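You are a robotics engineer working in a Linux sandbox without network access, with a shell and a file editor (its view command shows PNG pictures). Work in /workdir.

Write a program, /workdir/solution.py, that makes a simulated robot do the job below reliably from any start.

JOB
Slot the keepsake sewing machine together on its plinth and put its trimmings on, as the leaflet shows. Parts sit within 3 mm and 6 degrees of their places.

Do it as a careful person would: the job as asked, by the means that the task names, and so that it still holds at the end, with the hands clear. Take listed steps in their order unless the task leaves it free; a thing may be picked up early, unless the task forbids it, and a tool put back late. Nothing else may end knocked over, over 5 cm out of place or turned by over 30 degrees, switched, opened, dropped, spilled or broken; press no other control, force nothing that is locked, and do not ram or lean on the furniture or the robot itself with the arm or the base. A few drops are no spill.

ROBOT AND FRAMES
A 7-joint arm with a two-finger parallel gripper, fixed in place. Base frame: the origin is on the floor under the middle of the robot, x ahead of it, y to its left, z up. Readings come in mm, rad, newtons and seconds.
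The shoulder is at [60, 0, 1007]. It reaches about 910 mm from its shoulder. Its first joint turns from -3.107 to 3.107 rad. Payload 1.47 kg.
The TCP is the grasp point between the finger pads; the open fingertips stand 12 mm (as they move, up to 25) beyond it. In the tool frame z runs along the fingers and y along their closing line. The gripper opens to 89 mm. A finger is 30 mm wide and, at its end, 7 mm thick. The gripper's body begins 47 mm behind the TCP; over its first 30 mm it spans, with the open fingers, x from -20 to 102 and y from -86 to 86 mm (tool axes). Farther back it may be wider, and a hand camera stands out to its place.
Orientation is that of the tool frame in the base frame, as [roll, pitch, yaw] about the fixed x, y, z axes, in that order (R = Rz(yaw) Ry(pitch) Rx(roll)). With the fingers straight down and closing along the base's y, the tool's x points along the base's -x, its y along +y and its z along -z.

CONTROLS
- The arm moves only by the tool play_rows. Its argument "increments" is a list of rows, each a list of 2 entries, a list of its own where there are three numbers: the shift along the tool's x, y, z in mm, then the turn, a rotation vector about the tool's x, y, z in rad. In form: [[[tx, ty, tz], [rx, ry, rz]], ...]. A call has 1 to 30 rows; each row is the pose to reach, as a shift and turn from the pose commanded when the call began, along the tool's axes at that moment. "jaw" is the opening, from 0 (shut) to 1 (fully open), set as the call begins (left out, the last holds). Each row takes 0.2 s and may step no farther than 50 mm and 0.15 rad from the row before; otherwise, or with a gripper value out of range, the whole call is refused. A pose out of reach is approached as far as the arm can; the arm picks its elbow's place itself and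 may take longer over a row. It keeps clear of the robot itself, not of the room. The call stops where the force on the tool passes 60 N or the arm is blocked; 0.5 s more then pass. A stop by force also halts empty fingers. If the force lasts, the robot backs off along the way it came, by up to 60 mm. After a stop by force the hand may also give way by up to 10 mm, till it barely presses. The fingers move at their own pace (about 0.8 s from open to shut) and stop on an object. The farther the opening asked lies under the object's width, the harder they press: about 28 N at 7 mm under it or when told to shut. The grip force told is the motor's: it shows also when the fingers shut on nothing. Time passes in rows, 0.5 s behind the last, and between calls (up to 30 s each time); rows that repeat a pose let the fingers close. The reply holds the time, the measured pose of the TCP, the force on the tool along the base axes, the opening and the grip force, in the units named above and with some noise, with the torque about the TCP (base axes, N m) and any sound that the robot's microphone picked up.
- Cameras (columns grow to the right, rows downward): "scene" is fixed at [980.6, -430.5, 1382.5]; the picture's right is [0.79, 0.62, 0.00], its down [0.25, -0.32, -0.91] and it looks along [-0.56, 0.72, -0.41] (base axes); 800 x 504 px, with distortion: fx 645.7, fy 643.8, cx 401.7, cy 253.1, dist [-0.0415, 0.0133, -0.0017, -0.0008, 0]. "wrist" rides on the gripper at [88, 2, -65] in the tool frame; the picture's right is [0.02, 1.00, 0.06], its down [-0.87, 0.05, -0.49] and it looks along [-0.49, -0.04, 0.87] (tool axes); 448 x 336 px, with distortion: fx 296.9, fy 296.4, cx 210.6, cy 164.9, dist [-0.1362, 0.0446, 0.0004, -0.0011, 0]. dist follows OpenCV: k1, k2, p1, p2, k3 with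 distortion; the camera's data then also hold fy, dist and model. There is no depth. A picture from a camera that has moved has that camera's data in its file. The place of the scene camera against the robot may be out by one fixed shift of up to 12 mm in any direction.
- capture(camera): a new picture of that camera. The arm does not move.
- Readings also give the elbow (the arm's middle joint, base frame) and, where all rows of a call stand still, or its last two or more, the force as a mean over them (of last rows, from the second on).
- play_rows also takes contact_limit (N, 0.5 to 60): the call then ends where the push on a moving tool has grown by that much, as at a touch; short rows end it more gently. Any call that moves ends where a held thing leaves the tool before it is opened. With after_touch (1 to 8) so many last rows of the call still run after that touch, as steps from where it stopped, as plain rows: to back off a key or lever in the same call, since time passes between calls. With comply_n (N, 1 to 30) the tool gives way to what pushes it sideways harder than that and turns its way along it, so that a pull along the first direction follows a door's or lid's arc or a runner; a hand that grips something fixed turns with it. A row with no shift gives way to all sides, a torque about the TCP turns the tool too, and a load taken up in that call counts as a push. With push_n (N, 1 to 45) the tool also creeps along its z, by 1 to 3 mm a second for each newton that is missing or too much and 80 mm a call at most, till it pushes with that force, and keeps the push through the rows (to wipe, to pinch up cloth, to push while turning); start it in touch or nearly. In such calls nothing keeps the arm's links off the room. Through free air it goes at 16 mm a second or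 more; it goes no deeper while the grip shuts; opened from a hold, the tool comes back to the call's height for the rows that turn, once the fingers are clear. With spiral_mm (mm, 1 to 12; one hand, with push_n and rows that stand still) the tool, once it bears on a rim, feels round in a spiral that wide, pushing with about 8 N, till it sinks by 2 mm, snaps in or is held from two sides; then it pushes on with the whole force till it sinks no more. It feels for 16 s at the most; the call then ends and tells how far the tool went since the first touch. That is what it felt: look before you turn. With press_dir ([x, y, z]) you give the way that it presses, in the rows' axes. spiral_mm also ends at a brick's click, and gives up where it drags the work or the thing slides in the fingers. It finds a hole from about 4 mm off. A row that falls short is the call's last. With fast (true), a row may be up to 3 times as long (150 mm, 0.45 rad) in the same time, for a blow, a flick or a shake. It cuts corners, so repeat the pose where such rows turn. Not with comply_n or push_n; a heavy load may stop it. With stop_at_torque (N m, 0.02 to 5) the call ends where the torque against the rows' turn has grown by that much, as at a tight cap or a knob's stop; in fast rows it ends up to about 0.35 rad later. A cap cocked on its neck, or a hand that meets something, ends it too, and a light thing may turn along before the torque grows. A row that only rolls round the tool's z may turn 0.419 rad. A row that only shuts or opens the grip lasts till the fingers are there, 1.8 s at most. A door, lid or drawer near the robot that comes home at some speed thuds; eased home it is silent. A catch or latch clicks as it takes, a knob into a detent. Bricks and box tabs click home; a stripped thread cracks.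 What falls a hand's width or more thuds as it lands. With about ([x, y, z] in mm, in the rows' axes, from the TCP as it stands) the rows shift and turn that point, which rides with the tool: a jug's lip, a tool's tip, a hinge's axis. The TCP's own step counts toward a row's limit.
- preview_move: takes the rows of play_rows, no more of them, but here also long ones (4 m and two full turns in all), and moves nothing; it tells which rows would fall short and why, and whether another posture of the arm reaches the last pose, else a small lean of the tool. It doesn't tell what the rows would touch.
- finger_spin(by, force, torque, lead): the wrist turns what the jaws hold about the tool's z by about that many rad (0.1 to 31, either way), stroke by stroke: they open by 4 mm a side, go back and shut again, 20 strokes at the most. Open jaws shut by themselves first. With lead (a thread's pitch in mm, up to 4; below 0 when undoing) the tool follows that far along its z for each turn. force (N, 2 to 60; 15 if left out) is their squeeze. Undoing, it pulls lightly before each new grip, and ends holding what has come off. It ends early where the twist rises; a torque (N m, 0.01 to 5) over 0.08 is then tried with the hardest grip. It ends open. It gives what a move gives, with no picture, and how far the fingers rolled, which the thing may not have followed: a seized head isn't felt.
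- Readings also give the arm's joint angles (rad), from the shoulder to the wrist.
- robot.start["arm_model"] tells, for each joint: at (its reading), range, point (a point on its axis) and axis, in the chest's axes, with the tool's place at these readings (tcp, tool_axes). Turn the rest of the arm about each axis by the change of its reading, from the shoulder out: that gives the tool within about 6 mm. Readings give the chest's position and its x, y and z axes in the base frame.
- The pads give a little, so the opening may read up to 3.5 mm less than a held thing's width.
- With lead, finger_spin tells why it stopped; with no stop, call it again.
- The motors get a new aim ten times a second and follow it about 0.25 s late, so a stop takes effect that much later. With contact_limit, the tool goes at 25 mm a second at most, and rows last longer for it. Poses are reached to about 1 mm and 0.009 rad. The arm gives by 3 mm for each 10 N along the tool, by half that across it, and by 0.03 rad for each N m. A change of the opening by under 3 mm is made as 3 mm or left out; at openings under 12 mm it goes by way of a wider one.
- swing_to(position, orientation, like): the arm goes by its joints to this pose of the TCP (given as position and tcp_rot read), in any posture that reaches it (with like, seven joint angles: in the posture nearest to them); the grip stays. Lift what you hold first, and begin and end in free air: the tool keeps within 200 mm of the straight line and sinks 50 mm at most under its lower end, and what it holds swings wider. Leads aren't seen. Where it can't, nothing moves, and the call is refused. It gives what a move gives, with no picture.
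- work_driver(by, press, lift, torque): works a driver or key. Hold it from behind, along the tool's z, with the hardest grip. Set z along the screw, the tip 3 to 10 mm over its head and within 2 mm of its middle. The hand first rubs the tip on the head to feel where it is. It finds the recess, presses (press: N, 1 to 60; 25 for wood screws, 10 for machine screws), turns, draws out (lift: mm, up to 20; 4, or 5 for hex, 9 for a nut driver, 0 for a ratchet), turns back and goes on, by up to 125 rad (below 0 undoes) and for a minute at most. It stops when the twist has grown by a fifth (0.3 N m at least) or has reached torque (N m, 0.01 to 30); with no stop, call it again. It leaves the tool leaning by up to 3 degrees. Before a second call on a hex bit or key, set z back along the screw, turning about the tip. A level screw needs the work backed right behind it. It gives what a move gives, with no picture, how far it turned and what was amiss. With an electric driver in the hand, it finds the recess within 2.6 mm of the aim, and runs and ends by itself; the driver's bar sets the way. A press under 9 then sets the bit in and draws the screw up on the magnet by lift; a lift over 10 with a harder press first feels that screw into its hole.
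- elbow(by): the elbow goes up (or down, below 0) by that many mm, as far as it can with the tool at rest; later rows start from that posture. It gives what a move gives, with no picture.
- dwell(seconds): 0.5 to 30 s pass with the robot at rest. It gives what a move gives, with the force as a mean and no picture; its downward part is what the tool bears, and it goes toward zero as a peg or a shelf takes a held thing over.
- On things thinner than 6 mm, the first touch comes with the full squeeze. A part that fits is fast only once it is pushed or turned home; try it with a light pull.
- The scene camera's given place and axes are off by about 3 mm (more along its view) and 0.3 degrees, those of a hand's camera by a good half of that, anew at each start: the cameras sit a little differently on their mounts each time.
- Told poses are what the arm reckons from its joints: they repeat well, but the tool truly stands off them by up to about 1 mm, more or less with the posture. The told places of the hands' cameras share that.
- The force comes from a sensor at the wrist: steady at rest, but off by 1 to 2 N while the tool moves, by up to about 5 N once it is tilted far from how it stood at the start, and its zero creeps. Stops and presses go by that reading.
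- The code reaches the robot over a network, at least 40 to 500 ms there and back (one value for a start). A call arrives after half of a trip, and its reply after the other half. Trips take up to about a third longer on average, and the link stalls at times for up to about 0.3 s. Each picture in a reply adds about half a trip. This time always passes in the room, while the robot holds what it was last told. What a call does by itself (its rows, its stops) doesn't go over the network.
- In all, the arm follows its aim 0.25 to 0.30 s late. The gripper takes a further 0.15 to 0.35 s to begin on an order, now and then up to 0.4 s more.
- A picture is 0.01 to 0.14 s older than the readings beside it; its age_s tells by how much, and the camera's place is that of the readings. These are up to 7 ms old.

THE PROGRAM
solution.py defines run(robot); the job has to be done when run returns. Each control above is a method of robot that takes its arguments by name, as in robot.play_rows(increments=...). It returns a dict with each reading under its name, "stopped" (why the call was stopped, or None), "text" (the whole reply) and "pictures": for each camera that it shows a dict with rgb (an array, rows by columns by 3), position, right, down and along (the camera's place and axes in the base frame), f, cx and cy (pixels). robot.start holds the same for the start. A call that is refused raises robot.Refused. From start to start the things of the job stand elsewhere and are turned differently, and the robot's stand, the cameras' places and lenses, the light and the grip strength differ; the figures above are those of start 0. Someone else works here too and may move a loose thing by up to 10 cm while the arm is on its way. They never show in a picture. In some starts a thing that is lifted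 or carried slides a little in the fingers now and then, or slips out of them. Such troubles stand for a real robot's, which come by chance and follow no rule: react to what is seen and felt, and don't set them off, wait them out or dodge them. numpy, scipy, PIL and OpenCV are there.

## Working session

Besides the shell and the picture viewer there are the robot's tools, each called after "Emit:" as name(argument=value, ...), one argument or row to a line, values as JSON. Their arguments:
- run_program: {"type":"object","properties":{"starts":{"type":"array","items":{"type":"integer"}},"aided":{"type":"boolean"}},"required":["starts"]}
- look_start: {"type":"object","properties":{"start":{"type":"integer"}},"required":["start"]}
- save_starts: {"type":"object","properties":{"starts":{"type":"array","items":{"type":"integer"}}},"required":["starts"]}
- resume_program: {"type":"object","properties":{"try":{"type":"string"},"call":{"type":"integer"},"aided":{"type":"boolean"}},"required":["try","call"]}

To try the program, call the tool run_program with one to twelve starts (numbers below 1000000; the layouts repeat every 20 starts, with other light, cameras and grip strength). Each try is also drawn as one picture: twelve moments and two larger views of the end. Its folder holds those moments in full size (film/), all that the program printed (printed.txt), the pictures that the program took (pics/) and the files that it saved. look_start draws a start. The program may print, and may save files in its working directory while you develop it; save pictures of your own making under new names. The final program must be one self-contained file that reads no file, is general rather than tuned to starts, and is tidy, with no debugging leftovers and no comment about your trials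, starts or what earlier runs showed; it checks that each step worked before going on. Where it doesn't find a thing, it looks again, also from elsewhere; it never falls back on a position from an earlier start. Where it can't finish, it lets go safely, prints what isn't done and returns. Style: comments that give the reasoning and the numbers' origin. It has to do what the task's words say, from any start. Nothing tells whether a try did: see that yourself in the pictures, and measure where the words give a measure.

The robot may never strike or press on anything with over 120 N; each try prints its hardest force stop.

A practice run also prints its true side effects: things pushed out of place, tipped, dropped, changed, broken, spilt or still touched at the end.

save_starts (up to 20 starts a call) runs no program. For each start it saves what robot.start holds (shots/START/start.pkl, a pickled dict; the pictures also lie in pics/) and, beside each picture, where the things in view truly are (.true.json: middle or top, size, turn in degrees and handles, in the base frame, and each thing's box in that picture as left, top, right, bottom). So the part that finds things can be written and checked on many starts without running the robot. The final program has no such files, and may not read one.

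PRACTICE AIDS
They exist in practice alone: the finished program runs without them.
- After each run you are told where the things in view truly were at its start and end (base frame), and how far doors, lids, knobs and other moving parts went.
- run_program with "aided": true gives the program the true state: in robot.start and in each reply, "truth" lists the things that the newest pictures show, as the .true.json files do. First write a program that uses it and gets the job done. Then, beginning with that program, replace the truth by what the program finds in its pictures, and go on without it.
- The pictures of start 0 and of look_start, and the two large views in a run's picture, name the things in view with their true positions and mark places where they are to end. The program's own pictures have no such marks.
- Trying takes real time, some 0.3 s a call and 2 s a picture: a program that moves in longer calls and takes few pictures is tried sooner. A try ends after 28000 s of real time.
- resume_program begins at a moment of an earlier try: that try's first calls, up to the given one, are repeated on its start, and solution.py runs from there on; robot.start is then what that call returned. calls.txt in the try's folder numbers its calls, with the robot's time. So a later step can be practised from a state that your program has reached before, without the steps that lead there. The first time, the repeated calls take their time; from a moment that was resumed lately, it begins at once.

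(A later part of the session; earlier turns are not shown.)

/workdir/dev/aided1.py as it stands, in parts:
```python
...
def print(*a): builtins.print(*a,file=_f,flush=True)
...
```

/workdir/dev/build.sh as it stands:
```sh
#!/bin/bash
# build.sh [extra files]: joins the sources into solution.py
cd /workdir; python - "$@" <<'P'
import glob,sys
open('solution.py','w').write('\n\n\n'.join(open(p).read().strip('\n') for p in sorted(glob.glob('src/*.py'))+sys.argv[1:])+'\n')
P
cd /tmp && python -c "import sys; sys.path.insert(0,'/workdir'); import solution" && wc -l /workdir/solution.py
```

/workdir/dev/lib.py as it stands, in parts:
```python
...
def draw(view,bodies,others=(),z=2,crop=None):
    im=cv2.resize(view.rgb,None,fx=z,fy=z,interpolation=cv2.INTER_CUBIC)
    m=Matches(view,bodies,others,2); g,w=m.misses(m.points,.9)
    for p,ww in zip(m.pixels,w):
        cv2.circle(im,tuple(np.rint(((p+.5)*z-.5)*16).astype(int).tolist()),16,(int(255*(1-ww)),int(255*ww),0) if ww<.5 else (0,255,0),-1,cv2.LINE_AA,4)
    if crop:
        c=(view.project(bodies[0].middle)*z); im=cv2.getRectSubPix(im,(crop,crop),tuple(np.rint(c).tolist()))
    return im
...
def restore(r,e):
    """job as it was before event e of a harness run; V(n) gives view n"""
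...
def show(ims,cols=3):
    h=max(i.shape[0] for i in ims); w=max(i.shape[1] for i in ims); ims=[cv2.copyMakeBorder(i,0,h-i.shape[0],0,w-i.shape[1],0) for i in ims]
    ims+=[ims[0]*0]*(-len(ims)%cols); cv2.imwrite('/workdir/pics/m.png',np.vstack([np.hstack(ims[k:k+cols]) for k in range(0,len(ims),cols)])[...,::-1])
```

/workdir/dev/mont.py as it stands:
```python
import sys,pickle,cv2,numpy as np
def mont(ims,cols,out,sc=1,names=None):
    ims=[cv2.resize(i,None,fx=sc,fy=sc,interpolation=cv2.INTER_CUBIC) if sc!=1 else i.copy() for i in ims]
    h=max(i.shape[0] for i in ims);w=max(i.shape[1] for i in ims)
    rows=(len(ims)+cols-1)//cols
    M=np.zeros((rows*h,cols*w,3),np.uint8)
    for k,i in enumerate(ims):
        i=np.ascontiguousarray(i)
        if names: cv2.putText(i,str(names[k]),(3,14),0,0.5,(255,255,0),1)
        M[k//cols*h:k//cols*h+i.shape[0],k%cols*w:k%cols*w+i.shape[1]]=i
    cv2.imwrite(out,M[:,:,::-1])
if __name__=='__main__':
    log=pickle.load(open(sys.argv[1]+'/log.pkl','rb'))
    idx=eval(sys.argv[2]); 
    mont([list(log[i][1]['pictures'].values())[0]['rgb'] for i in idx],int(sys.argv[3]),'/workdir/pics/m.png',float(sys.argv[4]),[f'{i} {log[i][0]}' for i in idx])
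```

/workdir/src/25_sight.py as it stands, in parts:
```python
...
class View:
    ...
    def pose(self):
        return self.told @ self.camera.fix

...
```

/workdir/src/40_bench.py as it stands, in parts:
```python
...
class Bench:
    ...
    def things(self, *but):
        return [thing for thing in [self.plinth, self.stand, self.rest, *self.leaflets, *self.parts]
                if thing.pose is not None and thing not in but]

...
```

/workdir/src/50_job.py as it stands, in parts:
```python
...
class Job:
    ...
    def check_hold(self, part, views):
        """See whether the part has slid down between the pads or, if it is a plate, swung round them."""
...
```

```bash
cd /workdir && cat src/40_bench.py | tail -n +251; cat dev/harness.py; cat dev/odd.sh
```

```text
        self.bare = points, overhead(views, "table", points)[0].max(axis=0) > 0.7

    def table(self):
        """Where the map has table, bare or with things on it."""
        points, bare = self.bare
        table = ndimage.distance_transform_edt(ndimage.distance_transform_edt(~bare) < 12) >= 12       # closes bites up to the deck's size
        for board in {self.plinth, self.stand} & {*self.things()}:
            table |= board.surrounds(points.reshape(-1, 3), 10).reshape(table.shape)
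        return ndimage.binary_fill_holes(table)

    def table_share(self, spots, width=75):
        """How much of a square round each spot is table."""
        points, bare = self.bare
        column, row = np.rint((spots - points[0, 0])[:, :2] / CELL).astype(int).clip(0, len(bare) - 1).T
        return ndimage.uniform_filter(self.table().astype(float), round(width / CELL))[row, column]

    def strangers(self, thing):
        """Places where something unknown, no wider than the thing, covers the table; first those nearest to the plinth."""
        points, bare = self.bare
        covered = self.table() & ~bare
        for other in self.things(thing):
            covered[covered] = other.distance(points[covered]) > 8
        depth = CELL * ndimage.distance_transform_edt(covered)
        patches, count = ndimage.label(covered)
        middles = ndimage.maximum_position(depth, patches, range(1, count + 1))
        return sorted((points[cell] + 10 * UP for cell in middles if 1.5 * CELL < depth[cell] < thing.radius),
                      key=lambda spot: norm(spot - self.plinth.middle))

    def credit(self, found, share, views, others):
        """What a match's support is worth, given where it lies."""
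        if not share:
            return 0
        skin, height = found.skin(), found.lowest - self.level
        gap = min([height] + [other.distance(skin).min() for other in others if other not in self.leaflets])
        if height < -4 or gap > 4:       # it is sunk or it floats, unless something unnoticed bears it
            share *= 0.7 * (0 < height < LITTER)
        if found.round and self.table_share(skin, CELL).mean() < 0.7:       # beyond the table, corners of other things mimic small parts
            share *= 0.5
        shown = max(view.sees(found.skin(6), others).mean() for view in views)
        return share * min(1, 3 * shown)       # a few edges can fit by chance

    def free_slots(self, part):
        places = [self.stand.frame(*slot) @ way for slot in part.kind.slots for way in TWO_WAYS if self.stand.pose is not None]
        return [place for place in places if all(norm(other.pose[:3, 3] - place[:3, 3]) > 20 for other in self.things(part))]

    def standing_matches(self, thing, views):
        """Matches for a plate in the stand's slots, or for a small thing on the table, the likeliest first."""
        others = self.things()
        if thing is not self.rest and thing.kind.slots:
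            yield best_fit([thing.at(place) for place in self.free_slots(thing)], views, others, FLAT)
            return
        spots = blobs(thing, views, others, self.plinth.middle, 450, [self.level + 15], 60)
        # A part may stand at the table's edge; for the rest, that grey edge itself would pass.
        spots = spots[self.table_share(spots) > (0.6 if thing is self.rest else 0.1)][:16]
        for spot in [*spots, *self.strangers(thing)]:       # from straight above, a spool shows none of its thread
            if thing is self.rest:            # it lies on either side, and has a size of its own
                yield search(thing, views, others, [spot], [np.eye(4), ON_EDGE], FLAT, self.level, growth=0.08)
            elif thing.solids is DECK:        # it may lean on the rest
                yield search(thing, views, others, [spot], ONE_WAY, FREE)
            else:
                yield search(thing, views, others, [spot], ONE_WAY, FLAT, self.level)

    def find_standing(self, things, views):
        for thing in sorted(things, key=lambda thing: thing.colour == "silver"):       # the rest's end would pass for the thimble
            best, most = None, FOUND
            for found, share in self.standing_matches(thing, views):
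                if (credit := self.credit(found, share, views, self.things())) > most:
                    best, most = found, credit
                if most > SURE:
                    break
            if best:
                thing.pose, thing.scale = self.rested(best), best.scale

    # ......................................................... keeping track

    def rested(self, thing):
        """The thing's pose, laid true where it all but lies flat on the table or a board."""
        axis = np.abs(thing.pose[2, :3]).argmax()
        turn = np.cross(thing.pose[:3, axis] * np.sign(thing.pose[2, axis]), UP)
        if norm(turn) * thing.radius > 4.5:       # more than the pictures can mistake a rim's height by
            return thing.pose
        flat = thing.at(about(thing.middle, turn) @ thing.pose)
        gap = min((level - flat.lowest for level in (self.level, self.plinth.pose[2, 3])), key=abs)
        return raised(flat.pose, gap) if abs(gap) < 2.5 else thing.pose

    def track(self, thing, views):
        """Correct a thing's pose from new pictures; False if it is not there."""
        tries = [([0], FLAT if tilt_of(thing.pose) < 0.03 else FREE)]
        if thing in self.parts and thing.kind.slots:       # a plate can be knocked aslant in its slot
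            tries.append(([-0.06, 0.06, -0.12, 0.12], (2, 2, 1, 0.03, 0.06, 0.02)))
        for angles, leeway in tries:
            guesses = [thing.at(thing.pose @ pose(turn=(angle, 0, 0))) for angle in angles]
            found, share = best_fit(guesses, views, self.things(thing), leeway)
            if share > FOUND:
                thing.pose = found.pose if leeway is FLAT else self.rested(found)
                return True
        return False

    def track_machine(self, views):
        """The plinth is loose and gives way a little at each part; False if it is not there."""
        twins, others = [body.at(body.pose) for body in self.machine], self.things(*self.machine)
        refine(twins, views, others, (5, 5, 0.3, 0, 0, 0.1), reach=10)
        there = board_is_there(twins, views, others)
        if there:
            self.move_machine(twins[0].pose)
        return there

    def move_machine(self, place):
        motion = place @ inv(self.plinth.pose)
        for body in self.machine:
            body.pose = motion @ body.pose

    def find_machine(self, views):
        """Look for the plinth and what is on it, as one thing, round where it was."""
        plinth, others = self.plinth, self.things(*self.machine)
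        solids = PLINTH + [solid.moved(upright(*part.seat)) for part in self.machine[1:] for solid in part.solids]
        whole = Body("machine", solids, plinth.pose, plinth.scale)
        found, share = search(whole, views, others, around(whole.middle), ONE_WAY, FLAT, self.level)
        if share < FOUND:
            raise Setback("the plinth is nowhere to be seen")
        self.move_machine(found.pose)

    def track_stand(self, views):
        """Follow the stand, and the plates in it, also if it has been shoved."""
        stand, before = self.stand, self.stand.pose
        loose = self.things(stand, self.rest, *self.machine, *self.leaflets)
        plates = [part for part in loose if part.kind.slots and tilt_of(part.pose) < 0.15 and stand.distance(part.skin()).min() < -3]
        if not (self.track(stand, views) and board_is_there([stand], views, self.things(stand))):
            found, share = search(stand, views, self.things(stand, *plates), around(stand.middle), ONE_WAY, FLAT, self.level)
            if share > FOUND:
                stand.pose = self.rested(found) @ TWO_WAYS[int(found.pose[:3, 0] @ before[:3, 0] < 0)]
        for plate in plates:
            plate.pose = stand.pose @ inv(before) @ plate.pose

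    def take_stock(self, sides):
        """After a surprise: look over the whole table again, from so many sides.  Returns the pictures."""
        self.arm.set_gap(WIDEST)
        views = self.overviews(TABLE_PLACES, sides) + self.look_round(self.plinth, 2, 330)
        self.map_table(views)
        if not self.track_machine(views):
            self.find_machine(views)
        if self.stand.pose is None:
            self.find_stand(views)
        else:
            self.track_stand(views)
        loose = [thing for thing in [*self.parts, self.rest] if thing not in self.machine]
        for thing in loose:
            if thing.pose is not None and not self.track(thing, views):
                thing.pose = None
        self.find_standing([thing for thing in loose if thing.pose is None], views)
        return views

    def clearings(self, part):
        """Bare places on the table; first those that are roomy, near the part and within easy reach."""
        points, bare = self.bare
        bare = bare.copy()
        for thing in self.things(part):
            for height in (8, 40):
                bare[bare] = thing.distance(points[bare] + height * UP) > 2
        room = ndimage.distance_transform_edt(np.pad(bare, 1))[1:-1, 1:-1] * CELL
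        merit = np.minimum(room, part.radius + 45) - 0.03 * norm(points - part.middle, axis=2) - 0.1 * abs(self.arm.radius(points) - 500)
        for _ in range(6):
            spot = points.reshape(-1, 3)[merit.argmax()]
            merit[norm(points - spot, axis=2) < 40] = -np.inf
            yield spot

    def identify(self, part, views, centre):
        """The best match for a part that lies anyhow round a place: (the part there, its support)."""
        others, top = self.things(part), self.plinth.pose[2, 3]
        best, most = best_fit([part.at(place) for place in [self.plinth.frame(*part.seat), *self.free_slots(part)]], views, others, FLAT)
        spots = blobs(part, views, others, centre, 100, self.level + np.arange(5, 130, 8), 12)
        for (tilts, level), spot in itertools.product([(lying(part), self.level), (lying(part), top), (leaning(part), None)],
                                                      [*spots[self.table_share(spots, 30) > 0.3], centre][:3]):
            if most < 1.2 * SURE:
                found, share = search(part, views, others, [spot], tilts, FREE, level)
                if share > FOUND / 2:
                    found, share = right_way_round(found, views, others)
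                best, most = max((best, most), (found, self.credit(found, share, views, others)), key=lambda match: match[1])
        return best, most

    def hunt(self, part, near, overviews):
        """Look closely for a part at the places given, then wherever the overviews show its colour.  Returns the pictures of it."""
        spots, best = [np.r_[spot[:2], self.level + BOARD] for spot in near], (FOUND, None, None)
        if overviews:
            coloured = blobs(part, overviews, self.things(part), self.plinth.middle, 480, self.level + np.arange(5, 130, 12), 40)
            rise = self.terrain(*self.leaflets)
            coloured = [spot for spot in coloured[self.table_share(coloured) > 0.1] if rise(spot[None]) > -part.radius][:6]
            spots += sorted(coloured, key=lambda spot: norm(spot - spots[-1])) + self.strangers(part)[:3]
        while spots and best[0] < 0.8 * SURE:
            part.pose = pose(spots[0])            # to be kept clear of meanwhile
            views = self.look_round(part, 3, 190 + part.radius)
            found, share = self.identify(part, views, spots[0])
            best = max(best, (share, found, views), key=lambda match: match[0])
            spots = [spot for spot in spots if norm((spot - spots[0])[:2]) > 50]
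        part.pose = best[1] and self.rested(best[1])
        if part.pose is None:
            raise Setback(f"the {part.name} is nowhere to be seen")
        return best[2]

# ===== development harness (not part of the final program) =====
import pickle, time, traceback, types
_f=open('dbg.txt','w'); _log=[]; _truth={}; _t0=time.time(); _run=run; _job=[]; _events=[]
np.set_printoptions(precision=2,suppress=True,linewidth=200)
def dbg(*a): print(*a,file=_f,flush=True)
_KEY={'side':'machine side','yellow spool':'yellow mini','purple spool':'purple mini','rest':'grey rest','leaflet':'keepsake'}
class _Robot:
    def __init__(s,r): s.r=r; s.start=r.start; s.Refused=r.Refused; s.last=r.start; _log.append(('start',r.start))
    def __getattr__(s,n):
        def call(**k):
            rep=getattr(s.r,n)(**k)
            if n=='capture': _log.append(('p%d'%len(_log),{**s.last,**rep})); _moved(rep)
            else:
                s.last=rep
                odd=[l for l in rep['text'].split('\n') if l.startswith(('heard','out of reach'))]
                if n=='swing_to' or odd or rep['stopped'] and 'as was asked' not in rep['stopped']: dbg('     !',n,odd,rep['stopped'],'z=%.0f'%rep['position'][2])
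            return rep
        return call
def _moved(rep):
    for t in rep.get('truth',[]):
        n=t['name']
        if 'side' in n or _cur and _KEY.get(_cur[0],_cur[0]) in n: _truth[n]=t['centre']; continue
        if n in _truth and norm(np.subtract(_truth[n],t['centre']))>2.5: dbg('     TRUTH moved',n,np.subtract(t['centre'],_truth[n]),'tilt',t['tilt']); _truth[n]=t['centre']
        _truth.setdefault(n,t['centre'])
_cur=[]
def _err(b,back=1):
    ts=[t for _,r in _log[-back:] for t in r.get('truth',[]) if _KEY.get(b.name,b.name) in t['name']]
    if b.pose is None: return 'NONE'
    if not ts: return '@%s t%.0f'%(b.middle.round(),np.degrees(tilt_of(b.pose)))
    t=min(ts[::-1],key=lambda t:norm(t['centre']-b.middle)); return 'err%s t%.0f/%d'%((b.middle-t['centre']).round(1),np.degrees(tilt_of(b.pose)),t['tilt'])
def _snap(tag,**k):
    b=_job[0].bench
    _events.append(dict(tag=tag,n=len(_log),level=b.level,scale=b.plinth.scale,fix={n:c.fix for n,c in b.cameras.items()},held=_job[0].held,state={k:v for k,v in b.arm.state.items() if k!='pictures'},
        poses=[t.pose for t in [b.plinth,b.stand,b.rest]+b.parts],leaflets=[(l.pose,l.scale) for l in b.leaflets],paper=b.cameras['wrist'].paper,rest=b.rest.scale,bare=b.bare and (b.bare[0][0,0],np.packbits(b.bare[1])) if tag in ('transfer','hunt') else None,built=[b.parts.index(p) for p in b.machine[1:]],**k))
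def _wrap(cls,name,after=None):
    old=getattr(cls,name)
    def new(s,*a,**k):
        b=_job[0].bench; t=time.time()
        _snap(name,args=[b.parts.index(x) if isinstance(x,Part) and x in b.parts else [v.n for v in x] if isinstance(x,list) and x and isinstance(x[0],View) else tuple(x) if isinstance(x,Grip) else x if isinstance(x,np.ndarray) else None for x in a])
        e=len(_events)-1; r=old(s,*a,**k)
        if after: dbg('  [e%d p%d] %s'%(e,len(_log)-1,name),*after(s,r,*a),*(['(%.0fs)'%(time.time()-t)] if time.time()-t>8 else []))
        return r
    setattr(cls,name,new)
_view=Bench.view
def _v(s,*a): v=_view(s,*a); v.n=len(_log)-1; return v
Bench.view=_v
_sup=[]; _support=support; _best=best_fit; _fits=[]
def support(*a): r=_support(*a); _sup.append(round(float(r),2)); return r
def best_fit(*a,**k): r=_best(*a,**k); _fits.append((r[0],round(float(r[1]),2))); return r
def _rel(a,b): d=b@inv(a); return np.r_[(b-a)[:3,3],np.degrees(turn_of(d))].round(1)
_wrap(Bench,'survey',lambda s,r:['level %.1f scale %.3f'%(s.level,s.plinth.scale),[f[1] for f in _fits if f[1]>.2],_err(s.leaflets[0],99)]+['\n      %s %s'%(b.name,_err(b,99)) for b in [s.plinth,s.stand,s.rest]+s.parts])
_wrap(Bench,'track',lambda s,r,t,v:[t.name,r,_fits[-1][1],_err(t,len(v))])
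_wrap(Bench,'track_machine',lambda s,r,v:[r,_sup[-1],_rel(_events[-1]['poses'][0],s.plinth.pose)[[0,1,2,5]],_err(s.plinth,len(v))])
_wrap(Bench,'find_machine',lambda s,r,v:[_fits[-1][1],_err(s.plinth,len(v))])
_wrap(Bench,'hunt',lambda s,r,p,near,v:[p.name,_err(p,3)])
_wrap(Bench,'identify',lambda s,r,p,v,c:[p.name,c.round(),'%.2f'%r[1],[f[1] for f in _fits[-4:]],r[0] and _err(r[0],3)])
_wrap(Bench,'take_stock',lambda s,r,n:['lost:']+[t.name for t in [s.stand,s.rest]+s.parts if t.pose is None])
_wrap(Planner,'transfer',lambda s,r,t,*a:[s.part.name,'->',t.base.name]+([None] if r is None else ['cost %.1f w%.0f open%d lean %.2f room %.1f'%(r[0].cost,r[0].width,r[0].opening,np.pi-tilt_of(r[1]@r[0].pose),s.room(r[1]@r[0].pose,r[0].opening))]))
_wrap(Job,'pick',lambda s,r,p,g:['gap',s.arm.gap])
_wrap(Job,'check_hold',lambda s,r,p,v:['SLID' if _events[-1]['held'] is not s.held else '',[f[1] for f in _fits[-2:]],_rel(_events[-1]['held'],inv(s.arm.pose)@_fits[-1][0].pose)[[0,1,2,4]],_err(p,len(v))])
_wrap(Job,'sits',lambda s,r,p,v:[r,_fits[-1][1],_rel(p.pose,_fits[-1][0].pose),_err(p,len(v))])
_feel=Arm.feel; _fl=[]
def _f2(s,t,way,force):
    r=_feel(s,t,way,force); _fl.append((round(float(r)-4,1),np.round(s.state['ft_force']).astype(int).tolist()))
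    if force in(3,4,5) and r>1.2: dbg('     feel',force,'short %.1f'%r,s.state['ft_force'])
    return r
Arm.feel=_f2
_press=Job.press
def _p2(s,home,*a):
    _fl.clear(); r=_press(s,home,*a); dbg('     press %.1f'%r,*_fl); return r
Job.press=_p2
_fit=Job.fit
def _fit2(s,p): _cur[:]=[p.name]; dbg('==',p.name,'t=%.0f real=%.0f'%(s.arm.state['time_s'],time.time()-_t0),np.round(s.arm.state['joint angles'],1)); return _fit(s,p)
Job.fit=_fit2
def _sb(s,*a): Exception.__init__(s,*a); dbg('  SETBACK',*a)
Setback.__init__=_sb
_init=Job.__init__
def _i(s,r): _job.append(s); _init(s,r)
Job.__init__=_i
def run(robot):
    r=_Robot(robot)
    try:
        _run(r)
        b=_job[0].bench; dbg('END t=%.0f real=%.0f built %d'%(b.arm.state['time_s'],time.time()-_t0,len(b.machine)-1))
    except Exception: dbg('CRASH',traceback.format_exc()); raise
    finally: pickle.dump(_log,open('log.pkl','wb')); pickle.dump(_events,open('events.pkl','wb'))
#!/bin/bash
# odd.sh RUN: the lines of dbg.txt that are not routine
grep -v "^      [a-z].* err\[\|track_machine True\|check_hold  \|pick gap\| track .* True\|! elbow\|sits True\|press -\?[01]\.[0-9] \|-> plinth cost [012]\." /workdir/runs/$1/dbg.txt | awk '/^==/{h=$0;next} {if(h)print h; h=""; print}' | cut -c1-${2:-170}
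```

```bash
cd /workdir && dev/build.sh dev/harness.py && dev/odd.sh 032_start146 150 | head -40
```

```text
1997 /workdir/solution.py
  [e0 p12] survey level 746.2 scale 0.969 [0.68, 0.76, 0.84, 0.56, 0.45, 0.45, 0.46, 0.39, 0.65, 0.58, 0.51, 0.54, 0.51, 0.55, 0.46] err[ 1.4 -0.5 -0.
== side t=109 real=158 [ 0.9  0.8 -0.3  1.1  0.4  1.3  1.6]
  [e13 p24] check_hold SLID [0.12, 0.23] [ -7.9  -0.1  -6.1 -15.2] err[-3.3 -4.1  0.9] t15/8
     press 11.0 (11.0, [0, 0, 1]) (11.0, [0, 0, 1])
     press 10.5 (10.5, [0, 0, 1]) (10.5, [1, 0, 1])
     press 10.5 (10.2, [1, 0, 1]) (10.5, [0, 0, 1])
     press 10.5 (10.6, [0, 1, 1]) (10.5, [0, 1, 1])
     press 10.4 (10.2, [1, 1, 1]) (10.4, [0, 1, 1])
     press 10.6 (10.4, [1, 0, 1]) (10.6, [1, 0, 1])
     press 10.4 (10.1, [1, 1, 1]) (10.4, [1, 1, 1])
     press 10.5 (10.4, [1, 1, 1]) (10.5, [1, 1, 1])
     press 10.6 (10.1, [1, 1, 1]) (10.6, [1, 1, 1])
     press 10.5 (10.2, [1, 1, 1]) (10.5, [1, 1, 1])
     press 10.4 (10.4, [1, 1, 1]) (10.5, [1, 1, 1])
     press 10.5 (10.2, [1, 1, 1]) (10.6, [1, 1, 1])
     press 10.4 (10.5, [1, 1, 1]) (10.5, [1, 1, 1])
     press 10.6 (10.5, [1, 1, 1]) (10.6, [0, 0, 2])
     press 10.3 (9.7, [1, 1, 2]) (10.3, [1, 1, 1])
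     press 10.5 (10.6, [1, 1, 0]) (10.5, [0, 1, 1])
     press 10.4 (10.3, [1, 1, 1]) (10.4, [1, 1, 1])
     press 10.2 (10.0, [1, 1, 1]) (10.2, [1, 1, 1])
     press 10.2 (10.3, [1, 1, 1]) (10.3, [1, 1, 2])
     press 10.5 (10.3, [1, 1, 1]) (10.5, [1, 1, 1])
     press 10.6 (10.2, [1, 1, 1]) (10.6, [0, 1, 1])
     press 10.5 (10.2, [1, 1, 1]) (10.5, [1, 1, 1])
     press 10.4 (10.1, [1, 1, 1]) (10.4, [1, 0, 1])
     press 10.4 (10.2, [1, 1, 1]) (10.5, [1, 1, 1])
     press 10.3 (10.1, [1, 1, 1]) (10.3, [1, 1, 1])
     press 10.1 (10.2, [1, 1, 1]) (10.1, [1, 1, 1])
     press 10.3 (10.1, [1, 1, 1]) (10.4, [1, 0, 1])
     press 10.3 (10.0, [1, 1, 1]) (10.3, [1, 1, 1])
     press 10.6 (10.2, [1, 1, 1]) (10.7, [1, 0, 2])
     press 10.4 (9.9, [1, 0, 2]) (10.4, [1, 1, 1])
     press 9.9 (9.9, [1, 1, 2]) (10.0, [1, 1, 1])
     press 10.1 (10.0, [1, 1, 1]) (10.1, [1, 1, 1])
     press 10.2 (9.9, [1, 0, 2]) (10.3, [0, 1, 1])
     press 10.3 (9.8, [1, 1, 1]) (10.4, [1, 1, 1])
     press 10.2 (9.9, [1, 0, 1]) (10.2, [0, 0, 2])
     press 10.0 (9.7, [1, 1, 1]) (10.0, [0, 1, 1])
     press 10.0 (10.0, [0, 0, 2]) (10.0, [1, 0, 2])
```

```bash
cd /workdir && dev/odd.sh 032_start139 150 | head -60; cat dev/lib.py
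```

```text
  [e0 p12] survey level 736.7 scale 0.946 [0.59, 0.62, 0.81, 0.52, 0.39, 0.39, 0.45, 0.38, 0.63, 0.45, 0.44, 0.52, 0.55, 0.58, 0.41] err[ 0.2  1.3 -2.
== yellow spool t=303 real=411 [ 0.9  0.4 -0.1  1.7  0.1  1.  -0.1]
     ! play_rows [] stopped in row 5: the held thing left the tool; the commanded pose is now the measured one z=801
  SETBACK stopped in row 5: the held thing left the tool; the commanded pose is now the measured one
  [e49 p60] take_stock lost: yellow spool (27s)
  [e58 p63] identify yellow spool [459. 247. 753.] 0.35 [0.11, 0.07, 0.07, 0.1] err[-0.5 -0.2 -1.6] t92/90 (8s)
  [e57 p63] hunt yellow spool err[-0.5 -0.2 -2.8] t90/90 (21s)
  [e59 p63] transfer yellow spool -> plinth cost 5.8 w17 open27 lean 0.94 room 4.0 (14s)
     feel 5 short 1.5 [0.7, 1.8, 0.3]
     feel 3 short 2.3 [0.8, 2.1, 0.0]
     press 17.1 (17.0, [0, 2, 1]) (17.1, [1, 2, 2])
     press 17.5 (16.9, [1, 2, 2]) (17.5, [0, 3, 2])
     press 9.5 (16.4, [0, 2, 0]) (10.0, [0, 2, 1]) (9.5, [0, 2, 2])
     TRUTH moved spool deck [-2.  2.  0.] tilt 0
     press 9.6 (16.9, [0, 2, 1]) (15.9, [0, 2, 0]) (9.6, [0, 2, 1]) (9.6, [0, 2, 2])
     TRUTH moved slotted plinth [-3.  3.  0.] tilt 0
     TRUTH moved pink head plate [-4.  3.  0.] tilt 0
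     TRUTH moved hand wheel [-3.  4.  0.] tilt 0
     press 17.2 (16.9, [0, 2, 2]) (17.2, [0, 2, 2])
     TRUTH moved spool deck [-2.  2.  0.] tilt 0
     press 9.7 (9.9, [1, 2, 1]) (9.7, [1, 2, 2])
     press 17.2 (17.0, [0, 2, 1]) (17.2, [0, 2, 2])
     press 17.0 (17.1, [0, 2, 1]) (17.1, [0, 2, 2])
     press 9.5 (16.2, [0, 2, 0]) (9.6, [0, 2, 1]) (9.5, [0, 2, 1])
     TRUTH moved hand wheel [-2.  2.  0.] tilt 0
     press 17.4 (17.7, [0, 2, 2]) (17.4, [0, 2, 2])
     press 9.0 (9.1, [0, 2, 1]) (9.0, [0, 2, 2])
     TRUTH moved hand wheel [ 2. -2.  0.] tilt 0
== thimble t=628 real=829 [ 0.7  0.4  0.1  1.7 -0.1  1.  -1.9]
  [e99 p101] track thimble False 0.15 err[-0.7  0.8 -2.5] t0/0
  SETBACK the thimble is not where it was
  [e100 p107] take_stock lost: (30s)
  [e107 p110] identify thimble [570. 313. 753.] 0.41 [0.0, 0.21, 0.21, 0.16] err[ 0.3 -0.2 -0.9] t1/0
  [e106 p110] hunt thimble err[ 0.3 -0.2 -2.3] t0/0 (21s)
     feel 3 short 1.3 [-0.3, 0.7, 0.4]
== heart sign t=840 real=1047 [ 0.5  0.3  0.4  2.2 -0.3  0.6 -2.6]
END t=940 real=1159 built 10
"""exec the src files into one namespace for offline work"""
import pickle,glob,sys,time,json,os
sys.path.insert(0,'/workdir/dev')
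from mont import mont
for _p in sorted(glob.glob('/workdir/src/*.py')): exec(compile(open(_p).read(),_p,'exec'))
np.set_printoptions(precision=2,suppress=True,linewidth=170)
RUNS=sorted(glob.glob('/workdir/runs/009_*'))+['/workdir/runs/008_start%d'%i for i in (20,24,29)]
def load(r): return pickle.load(open(r+'/log.pkl','rb'))
MODELS={'plinth':PLINTH,'machine side':SIDE,'head plate':HEAD_PLATE,'hand wheel':WHEEL,'heart sign':SIGN,'spool deck':DECK,'yellow mini':KINDS['yellow spool'].solids,'purple mini':KINDS['purple spool'].solids,'pincushion':PINCUSHION,'thimble':THIMBLE,'parts stand':STAND,'grey rest':REST}
def tb(t,name,solids,s,flip=0):
    b=Body(name,solids,None,s); b.pose=upright(*t['centre'],np.radians(t['yaw'])+flip)@pose(-(b.low+b.high)/2*s); b.tilt=t['tilt']; return b
def tscale(rep):
    g=lambda n:[t for t in rep['truth'] if n in t['name']]
    return (g('plinth')[0]['size'][0]+g('plinth')[0]['size'][1]+g('machine side')[0]['size'][0]+g('machine side')[0]['size'][2])/(270+138+99)
def tbodies(rep,s): return [tb(t,k,m,s) for t in rep['truth'] for k,m in MODELS.items() if k in t['name']]
class FakeRobot:
    def __init__(s,start): s.start=start
def mkviews(log):
    arm=Arm(FakeRobot(log[0][1])); D=dict(log)
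    cams={'wrist':Camera(D['over1']['pictures']['wrist'],True),'scene':Camera(log[0][1]['pictures']['scene'],False)}
    cache={}
    def V(n):
        if n not in cache:
            rep=D[n]; arm.state=rep; k=list(rep['pictures'])[0]
            v=View(cams[k],rep['pictures'][k],arm.hand(round(arm.gap)).at(arm.pose)); v.rgb=rep['pictures'][k]['rgb']; v.rep=rep; v.name=n; cache[n]=v
        return cache[n]
    return arm,cams,V
def draw(view,bodies,others=(),z=2,crop=None):
    im=cv2.resize(view.rgb,None,fx=z,fy=z,interpolation=cv2.INTER_CUBIC)
    m=Matches(view,bodies,others,2); g,w=m.misses(m.points,.9)
    for p,ww in zip(m.pixels,w):
        cv2.circle(im,tuple(np.rint(((p+.5)*z-.5)*16).astype(int).tolist()),16,(int(255*(1-ww)),int(255*ww),0) if ww<.5 else (0,255,0),-1,cv2.LINE_AA,4)
    if crop:
        c=(view.project(bodies[0].middle)*z); im=cv2.getRectSubPix(im,(crop,crop),tuple(np.rint(c).tolist()))
    return im
def rel(a,b): d=inv(a)@b; return np.r_[d[:3,3],np.degrees(turn_of(d))]
KEY={'plinth':'wood','machine side':'teal','head plate':'pink','hand wheel':'gold','heart sign':'red','spool deck':'cream','yellow mini':'yellow','purple mini':'purple','pincushion':'plush','thimble':'silver','parts stand':'grey','grey rest':'grey'}
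def restore(r,e):
    """job as it was before event e of a harness run; V(n) gives view n"""
    r='/workdir/runs/'+r; log=load(r); ev=pickle.load(open(r+'/events.pkl','rb'))[e]
    job=Job(FakeRobot(log[0][1])); b=job.bench; b.level=ev['level']; job.held=ev['held']
    for t,p in zip([b.plinth,b.stand,b.rest]+b.parts,ev['poses']): t.pose=p; t.scale=ev['scale']
    for n,f in ev['fix'].items(): b.cameras[n].fix=f
    b.leaflets=[Body('leaflet',LEAFLET,*l) for l in ev.get('leaflets',[])]; b.rest.scale=ev.get('rest',.93)
    for c in b.cameras.values(): c.paper=ev.get('paper',PAPER)
    if ev.get('bare'): g=grid((0,0,0),480); b.bare=g-g[0,0]+ev['bare'][0],np.unpackbits(ev['bare'][1]).reshape(320,320)>0
    if 'leaflet' in ev and (T:=[t for _,r in log for t in r.get('truth',[]) if 'leaflet' in t['name']]):
        T=T[0]; b.leaflets=[Body('leaflet',LEAFLET,upright(*T['centre'][:2],ev['level'],np.radians(T['yaw']))@upright(0,-T['size'][1]/2),T['size'][0]/420)]
    b.machine+=[b.parts[i] for i in ev['built']]; b.arm.state=ev['state']
    def V(n):
        rep=log[n][1]; old=b.arm.state; b.arm.state=rep; k=list(rep['pictures'])[0]
        v=b.view(k,rep['pictures'][k]); v.rgb=rep['pictures'][k]['rgb']; v.rep=rep; b.arm.state=old; return v
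    return job,b,V,ev,log
def show(ims,cols=3):
    h=max(i.shape[0] for i in ims); w=max(i.shape[1] for i in ims); ims=[cv2.copyMakeBorder(i,0,h-i.shape[0],0,w-i.shape[1],0) for i in ims]
    ims+=[ims[0]*0]*(-len(ims)%cols); cv2.imwrite('/workdir/pics/m.png',np.vstack([np.hstack(ims[k:k+cols]) for k in range(0,len(ims),cols)])[...,::-1])
```

```bash
cd /workdir/dev && sed -n '/== side t=109/,/e20 /p' ../runs/032_start146/dbg.txt | cut -c1-170; cat > t146.py <<'E'
from lib import *
job,b,V,ev,log=restore('032_start146',13)
job.taken=job.held
part=b.parts[ev['args'][0]]; views=[V(n) for n in ev['args'][1]]
part.pose=b.arm.pose@job.held
ims=[draw(v,[part],b.things(part),3 if i==0 else 5,600) for i,v in enumerate(views)]
job.check_hold(part,views)
ims+=[draw(v,[part],b.things(part),3 if i==0 else 5,600) for i,v in enumerate(views)]
show(ims,2)
print([ (t['name'],t['centre'],t['tilt'],t['yaw']) for v in views for t in v.rep['truth'] if 'side' in t['name']])
print(part.middle)
E
python3 t146.py
```

```text
== side t=109 real=158 [ 0.9  0.8 -0.3  1.1  0.4  1.3  1.6]
  [e10 p20] transfer side -> plinth cost 2.9 w33 open43 lean 0.47 room 4.0
  [e12 p22] track side True 0.48 err[ 1.  -1.  -0.2] t0/0
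  [e11 p22] pick gap 32.6 (15s)
  [e13 p24] check_hold SLID [0.12, 0.23] [ -7.9  -0.1  -6.1 -15.2] err[-3.3 -4.1  0.9] t15/8
  [e14 p24] track_machine True 0.35 [ 0.3 -1.2 -0.2 -0.1] err[ 1.1 -1.4 -1.3] t0/0
  [e15 p26] check_hold  [0.25, 0.25] [-0.3  0.1  0.7  0.1] err[-3.7 -4.7 -0.1] t0/8
  [e16 p26] track_machine True 0.36 [-0.3 -0.5 -0.3 -0.1] err[ 1.3 -1.4 -1.6] t0/0
     press 11.0 (11.0, [0, 0, 1]) (11.0, [0, 0, 1])
  [e17 p28] check_hold  [0.26, 0.26] [-0.1  0.1  0.6  0.1] err[-3.3 -4.6 -1. ] t0/8
  [e18 p28] track_machine True 0.41 [ 0.1  0.1  0.3 -0.3] err[ 1.7 -1.1 -1.3] t0/0
     press 10.5 (10.5, [0, 0, 1]) (10.5, [1, 0, 1])
  [e19 p30] check_hold  [0.26, 0.26] [-0.2  0.1  0.4  0. ] err[-3.4 -3.9 -1.1] t0/7
  [e20 p30] track_machine True 0.41 [-0.3 -0.1  0.1 -0.1] err[ 1.7 -1.  -1.2] t0/0Traceback (most recent call last):
  File "/workdir/dev/t146.py", line 7, in <module>
    job.check_hold(part,views)
    ~~~~~~~~~~~~~~^^^^^^^^^^^^
  File "/workdir/src/50_job.py", line 226, in check_hold
    raise Setback(f"the {part.name} has slipped out")
lib.Setback: the side has slipped out
```

View /workdir/pics/m.png

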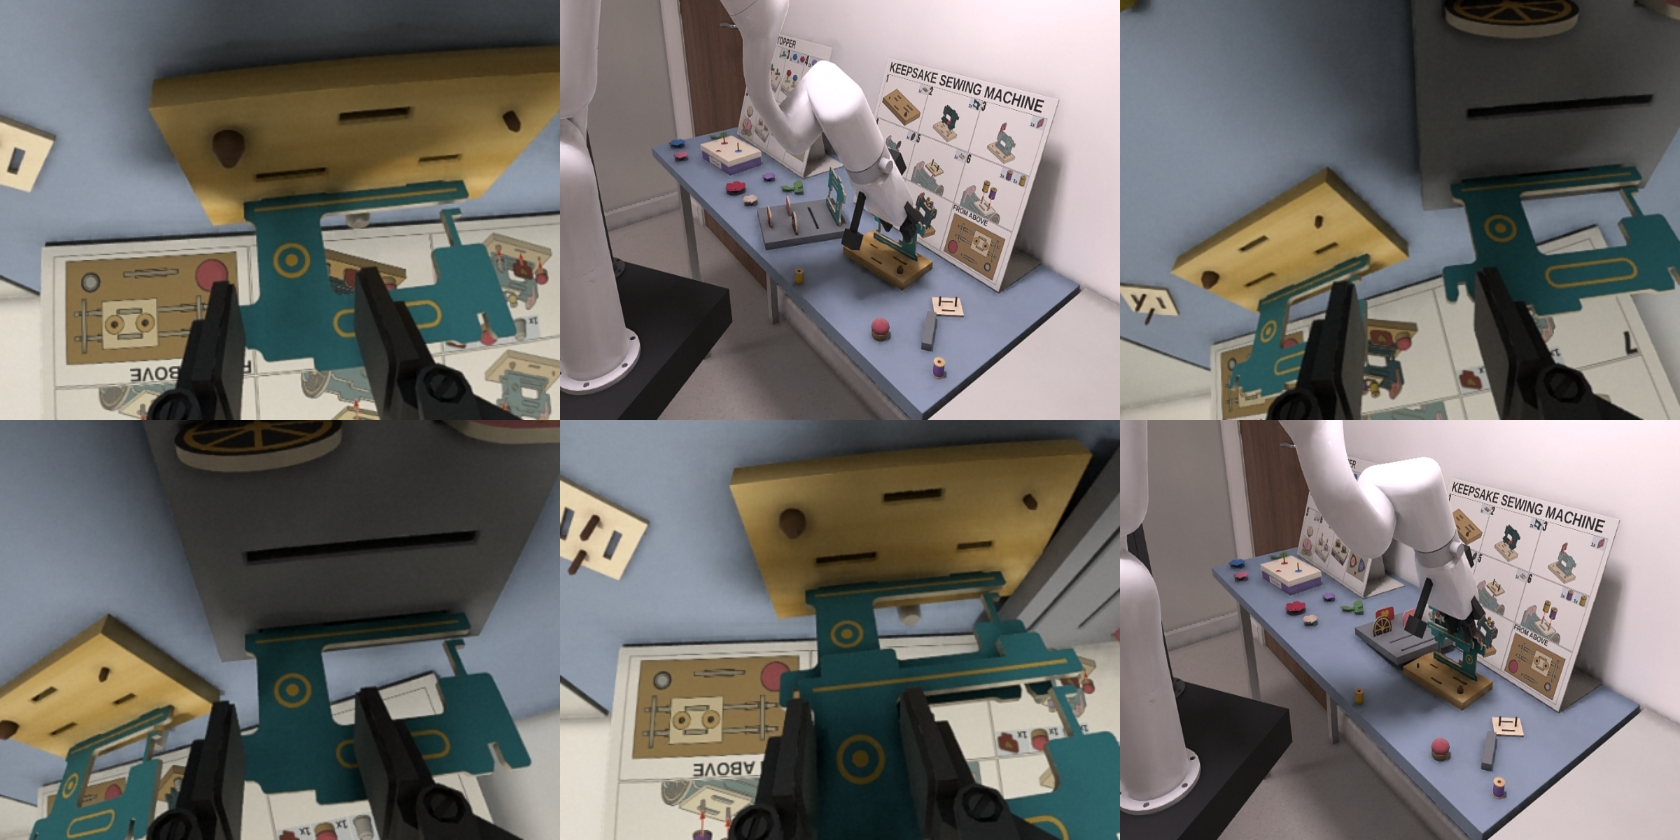

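```bash
cd /workdir/dev && sed -i 's/^job.taken=job.held/job.taken=job.held; b.arm.asked_gap=0/' t146.py && python3 t146.py
```

```text
[('machine side', [496.0, 509.0, 868.0], 8, -52.0), ('machine side', [511.0, 517.0, 800.0], 0, -52.0), ('machine side', [496.0, 509.0, 868.0], 8, -52.0), ('machine side', [511.0, 517.0, 800.0], 0, -52.0)]
[492.74 504.87 868.87]
```

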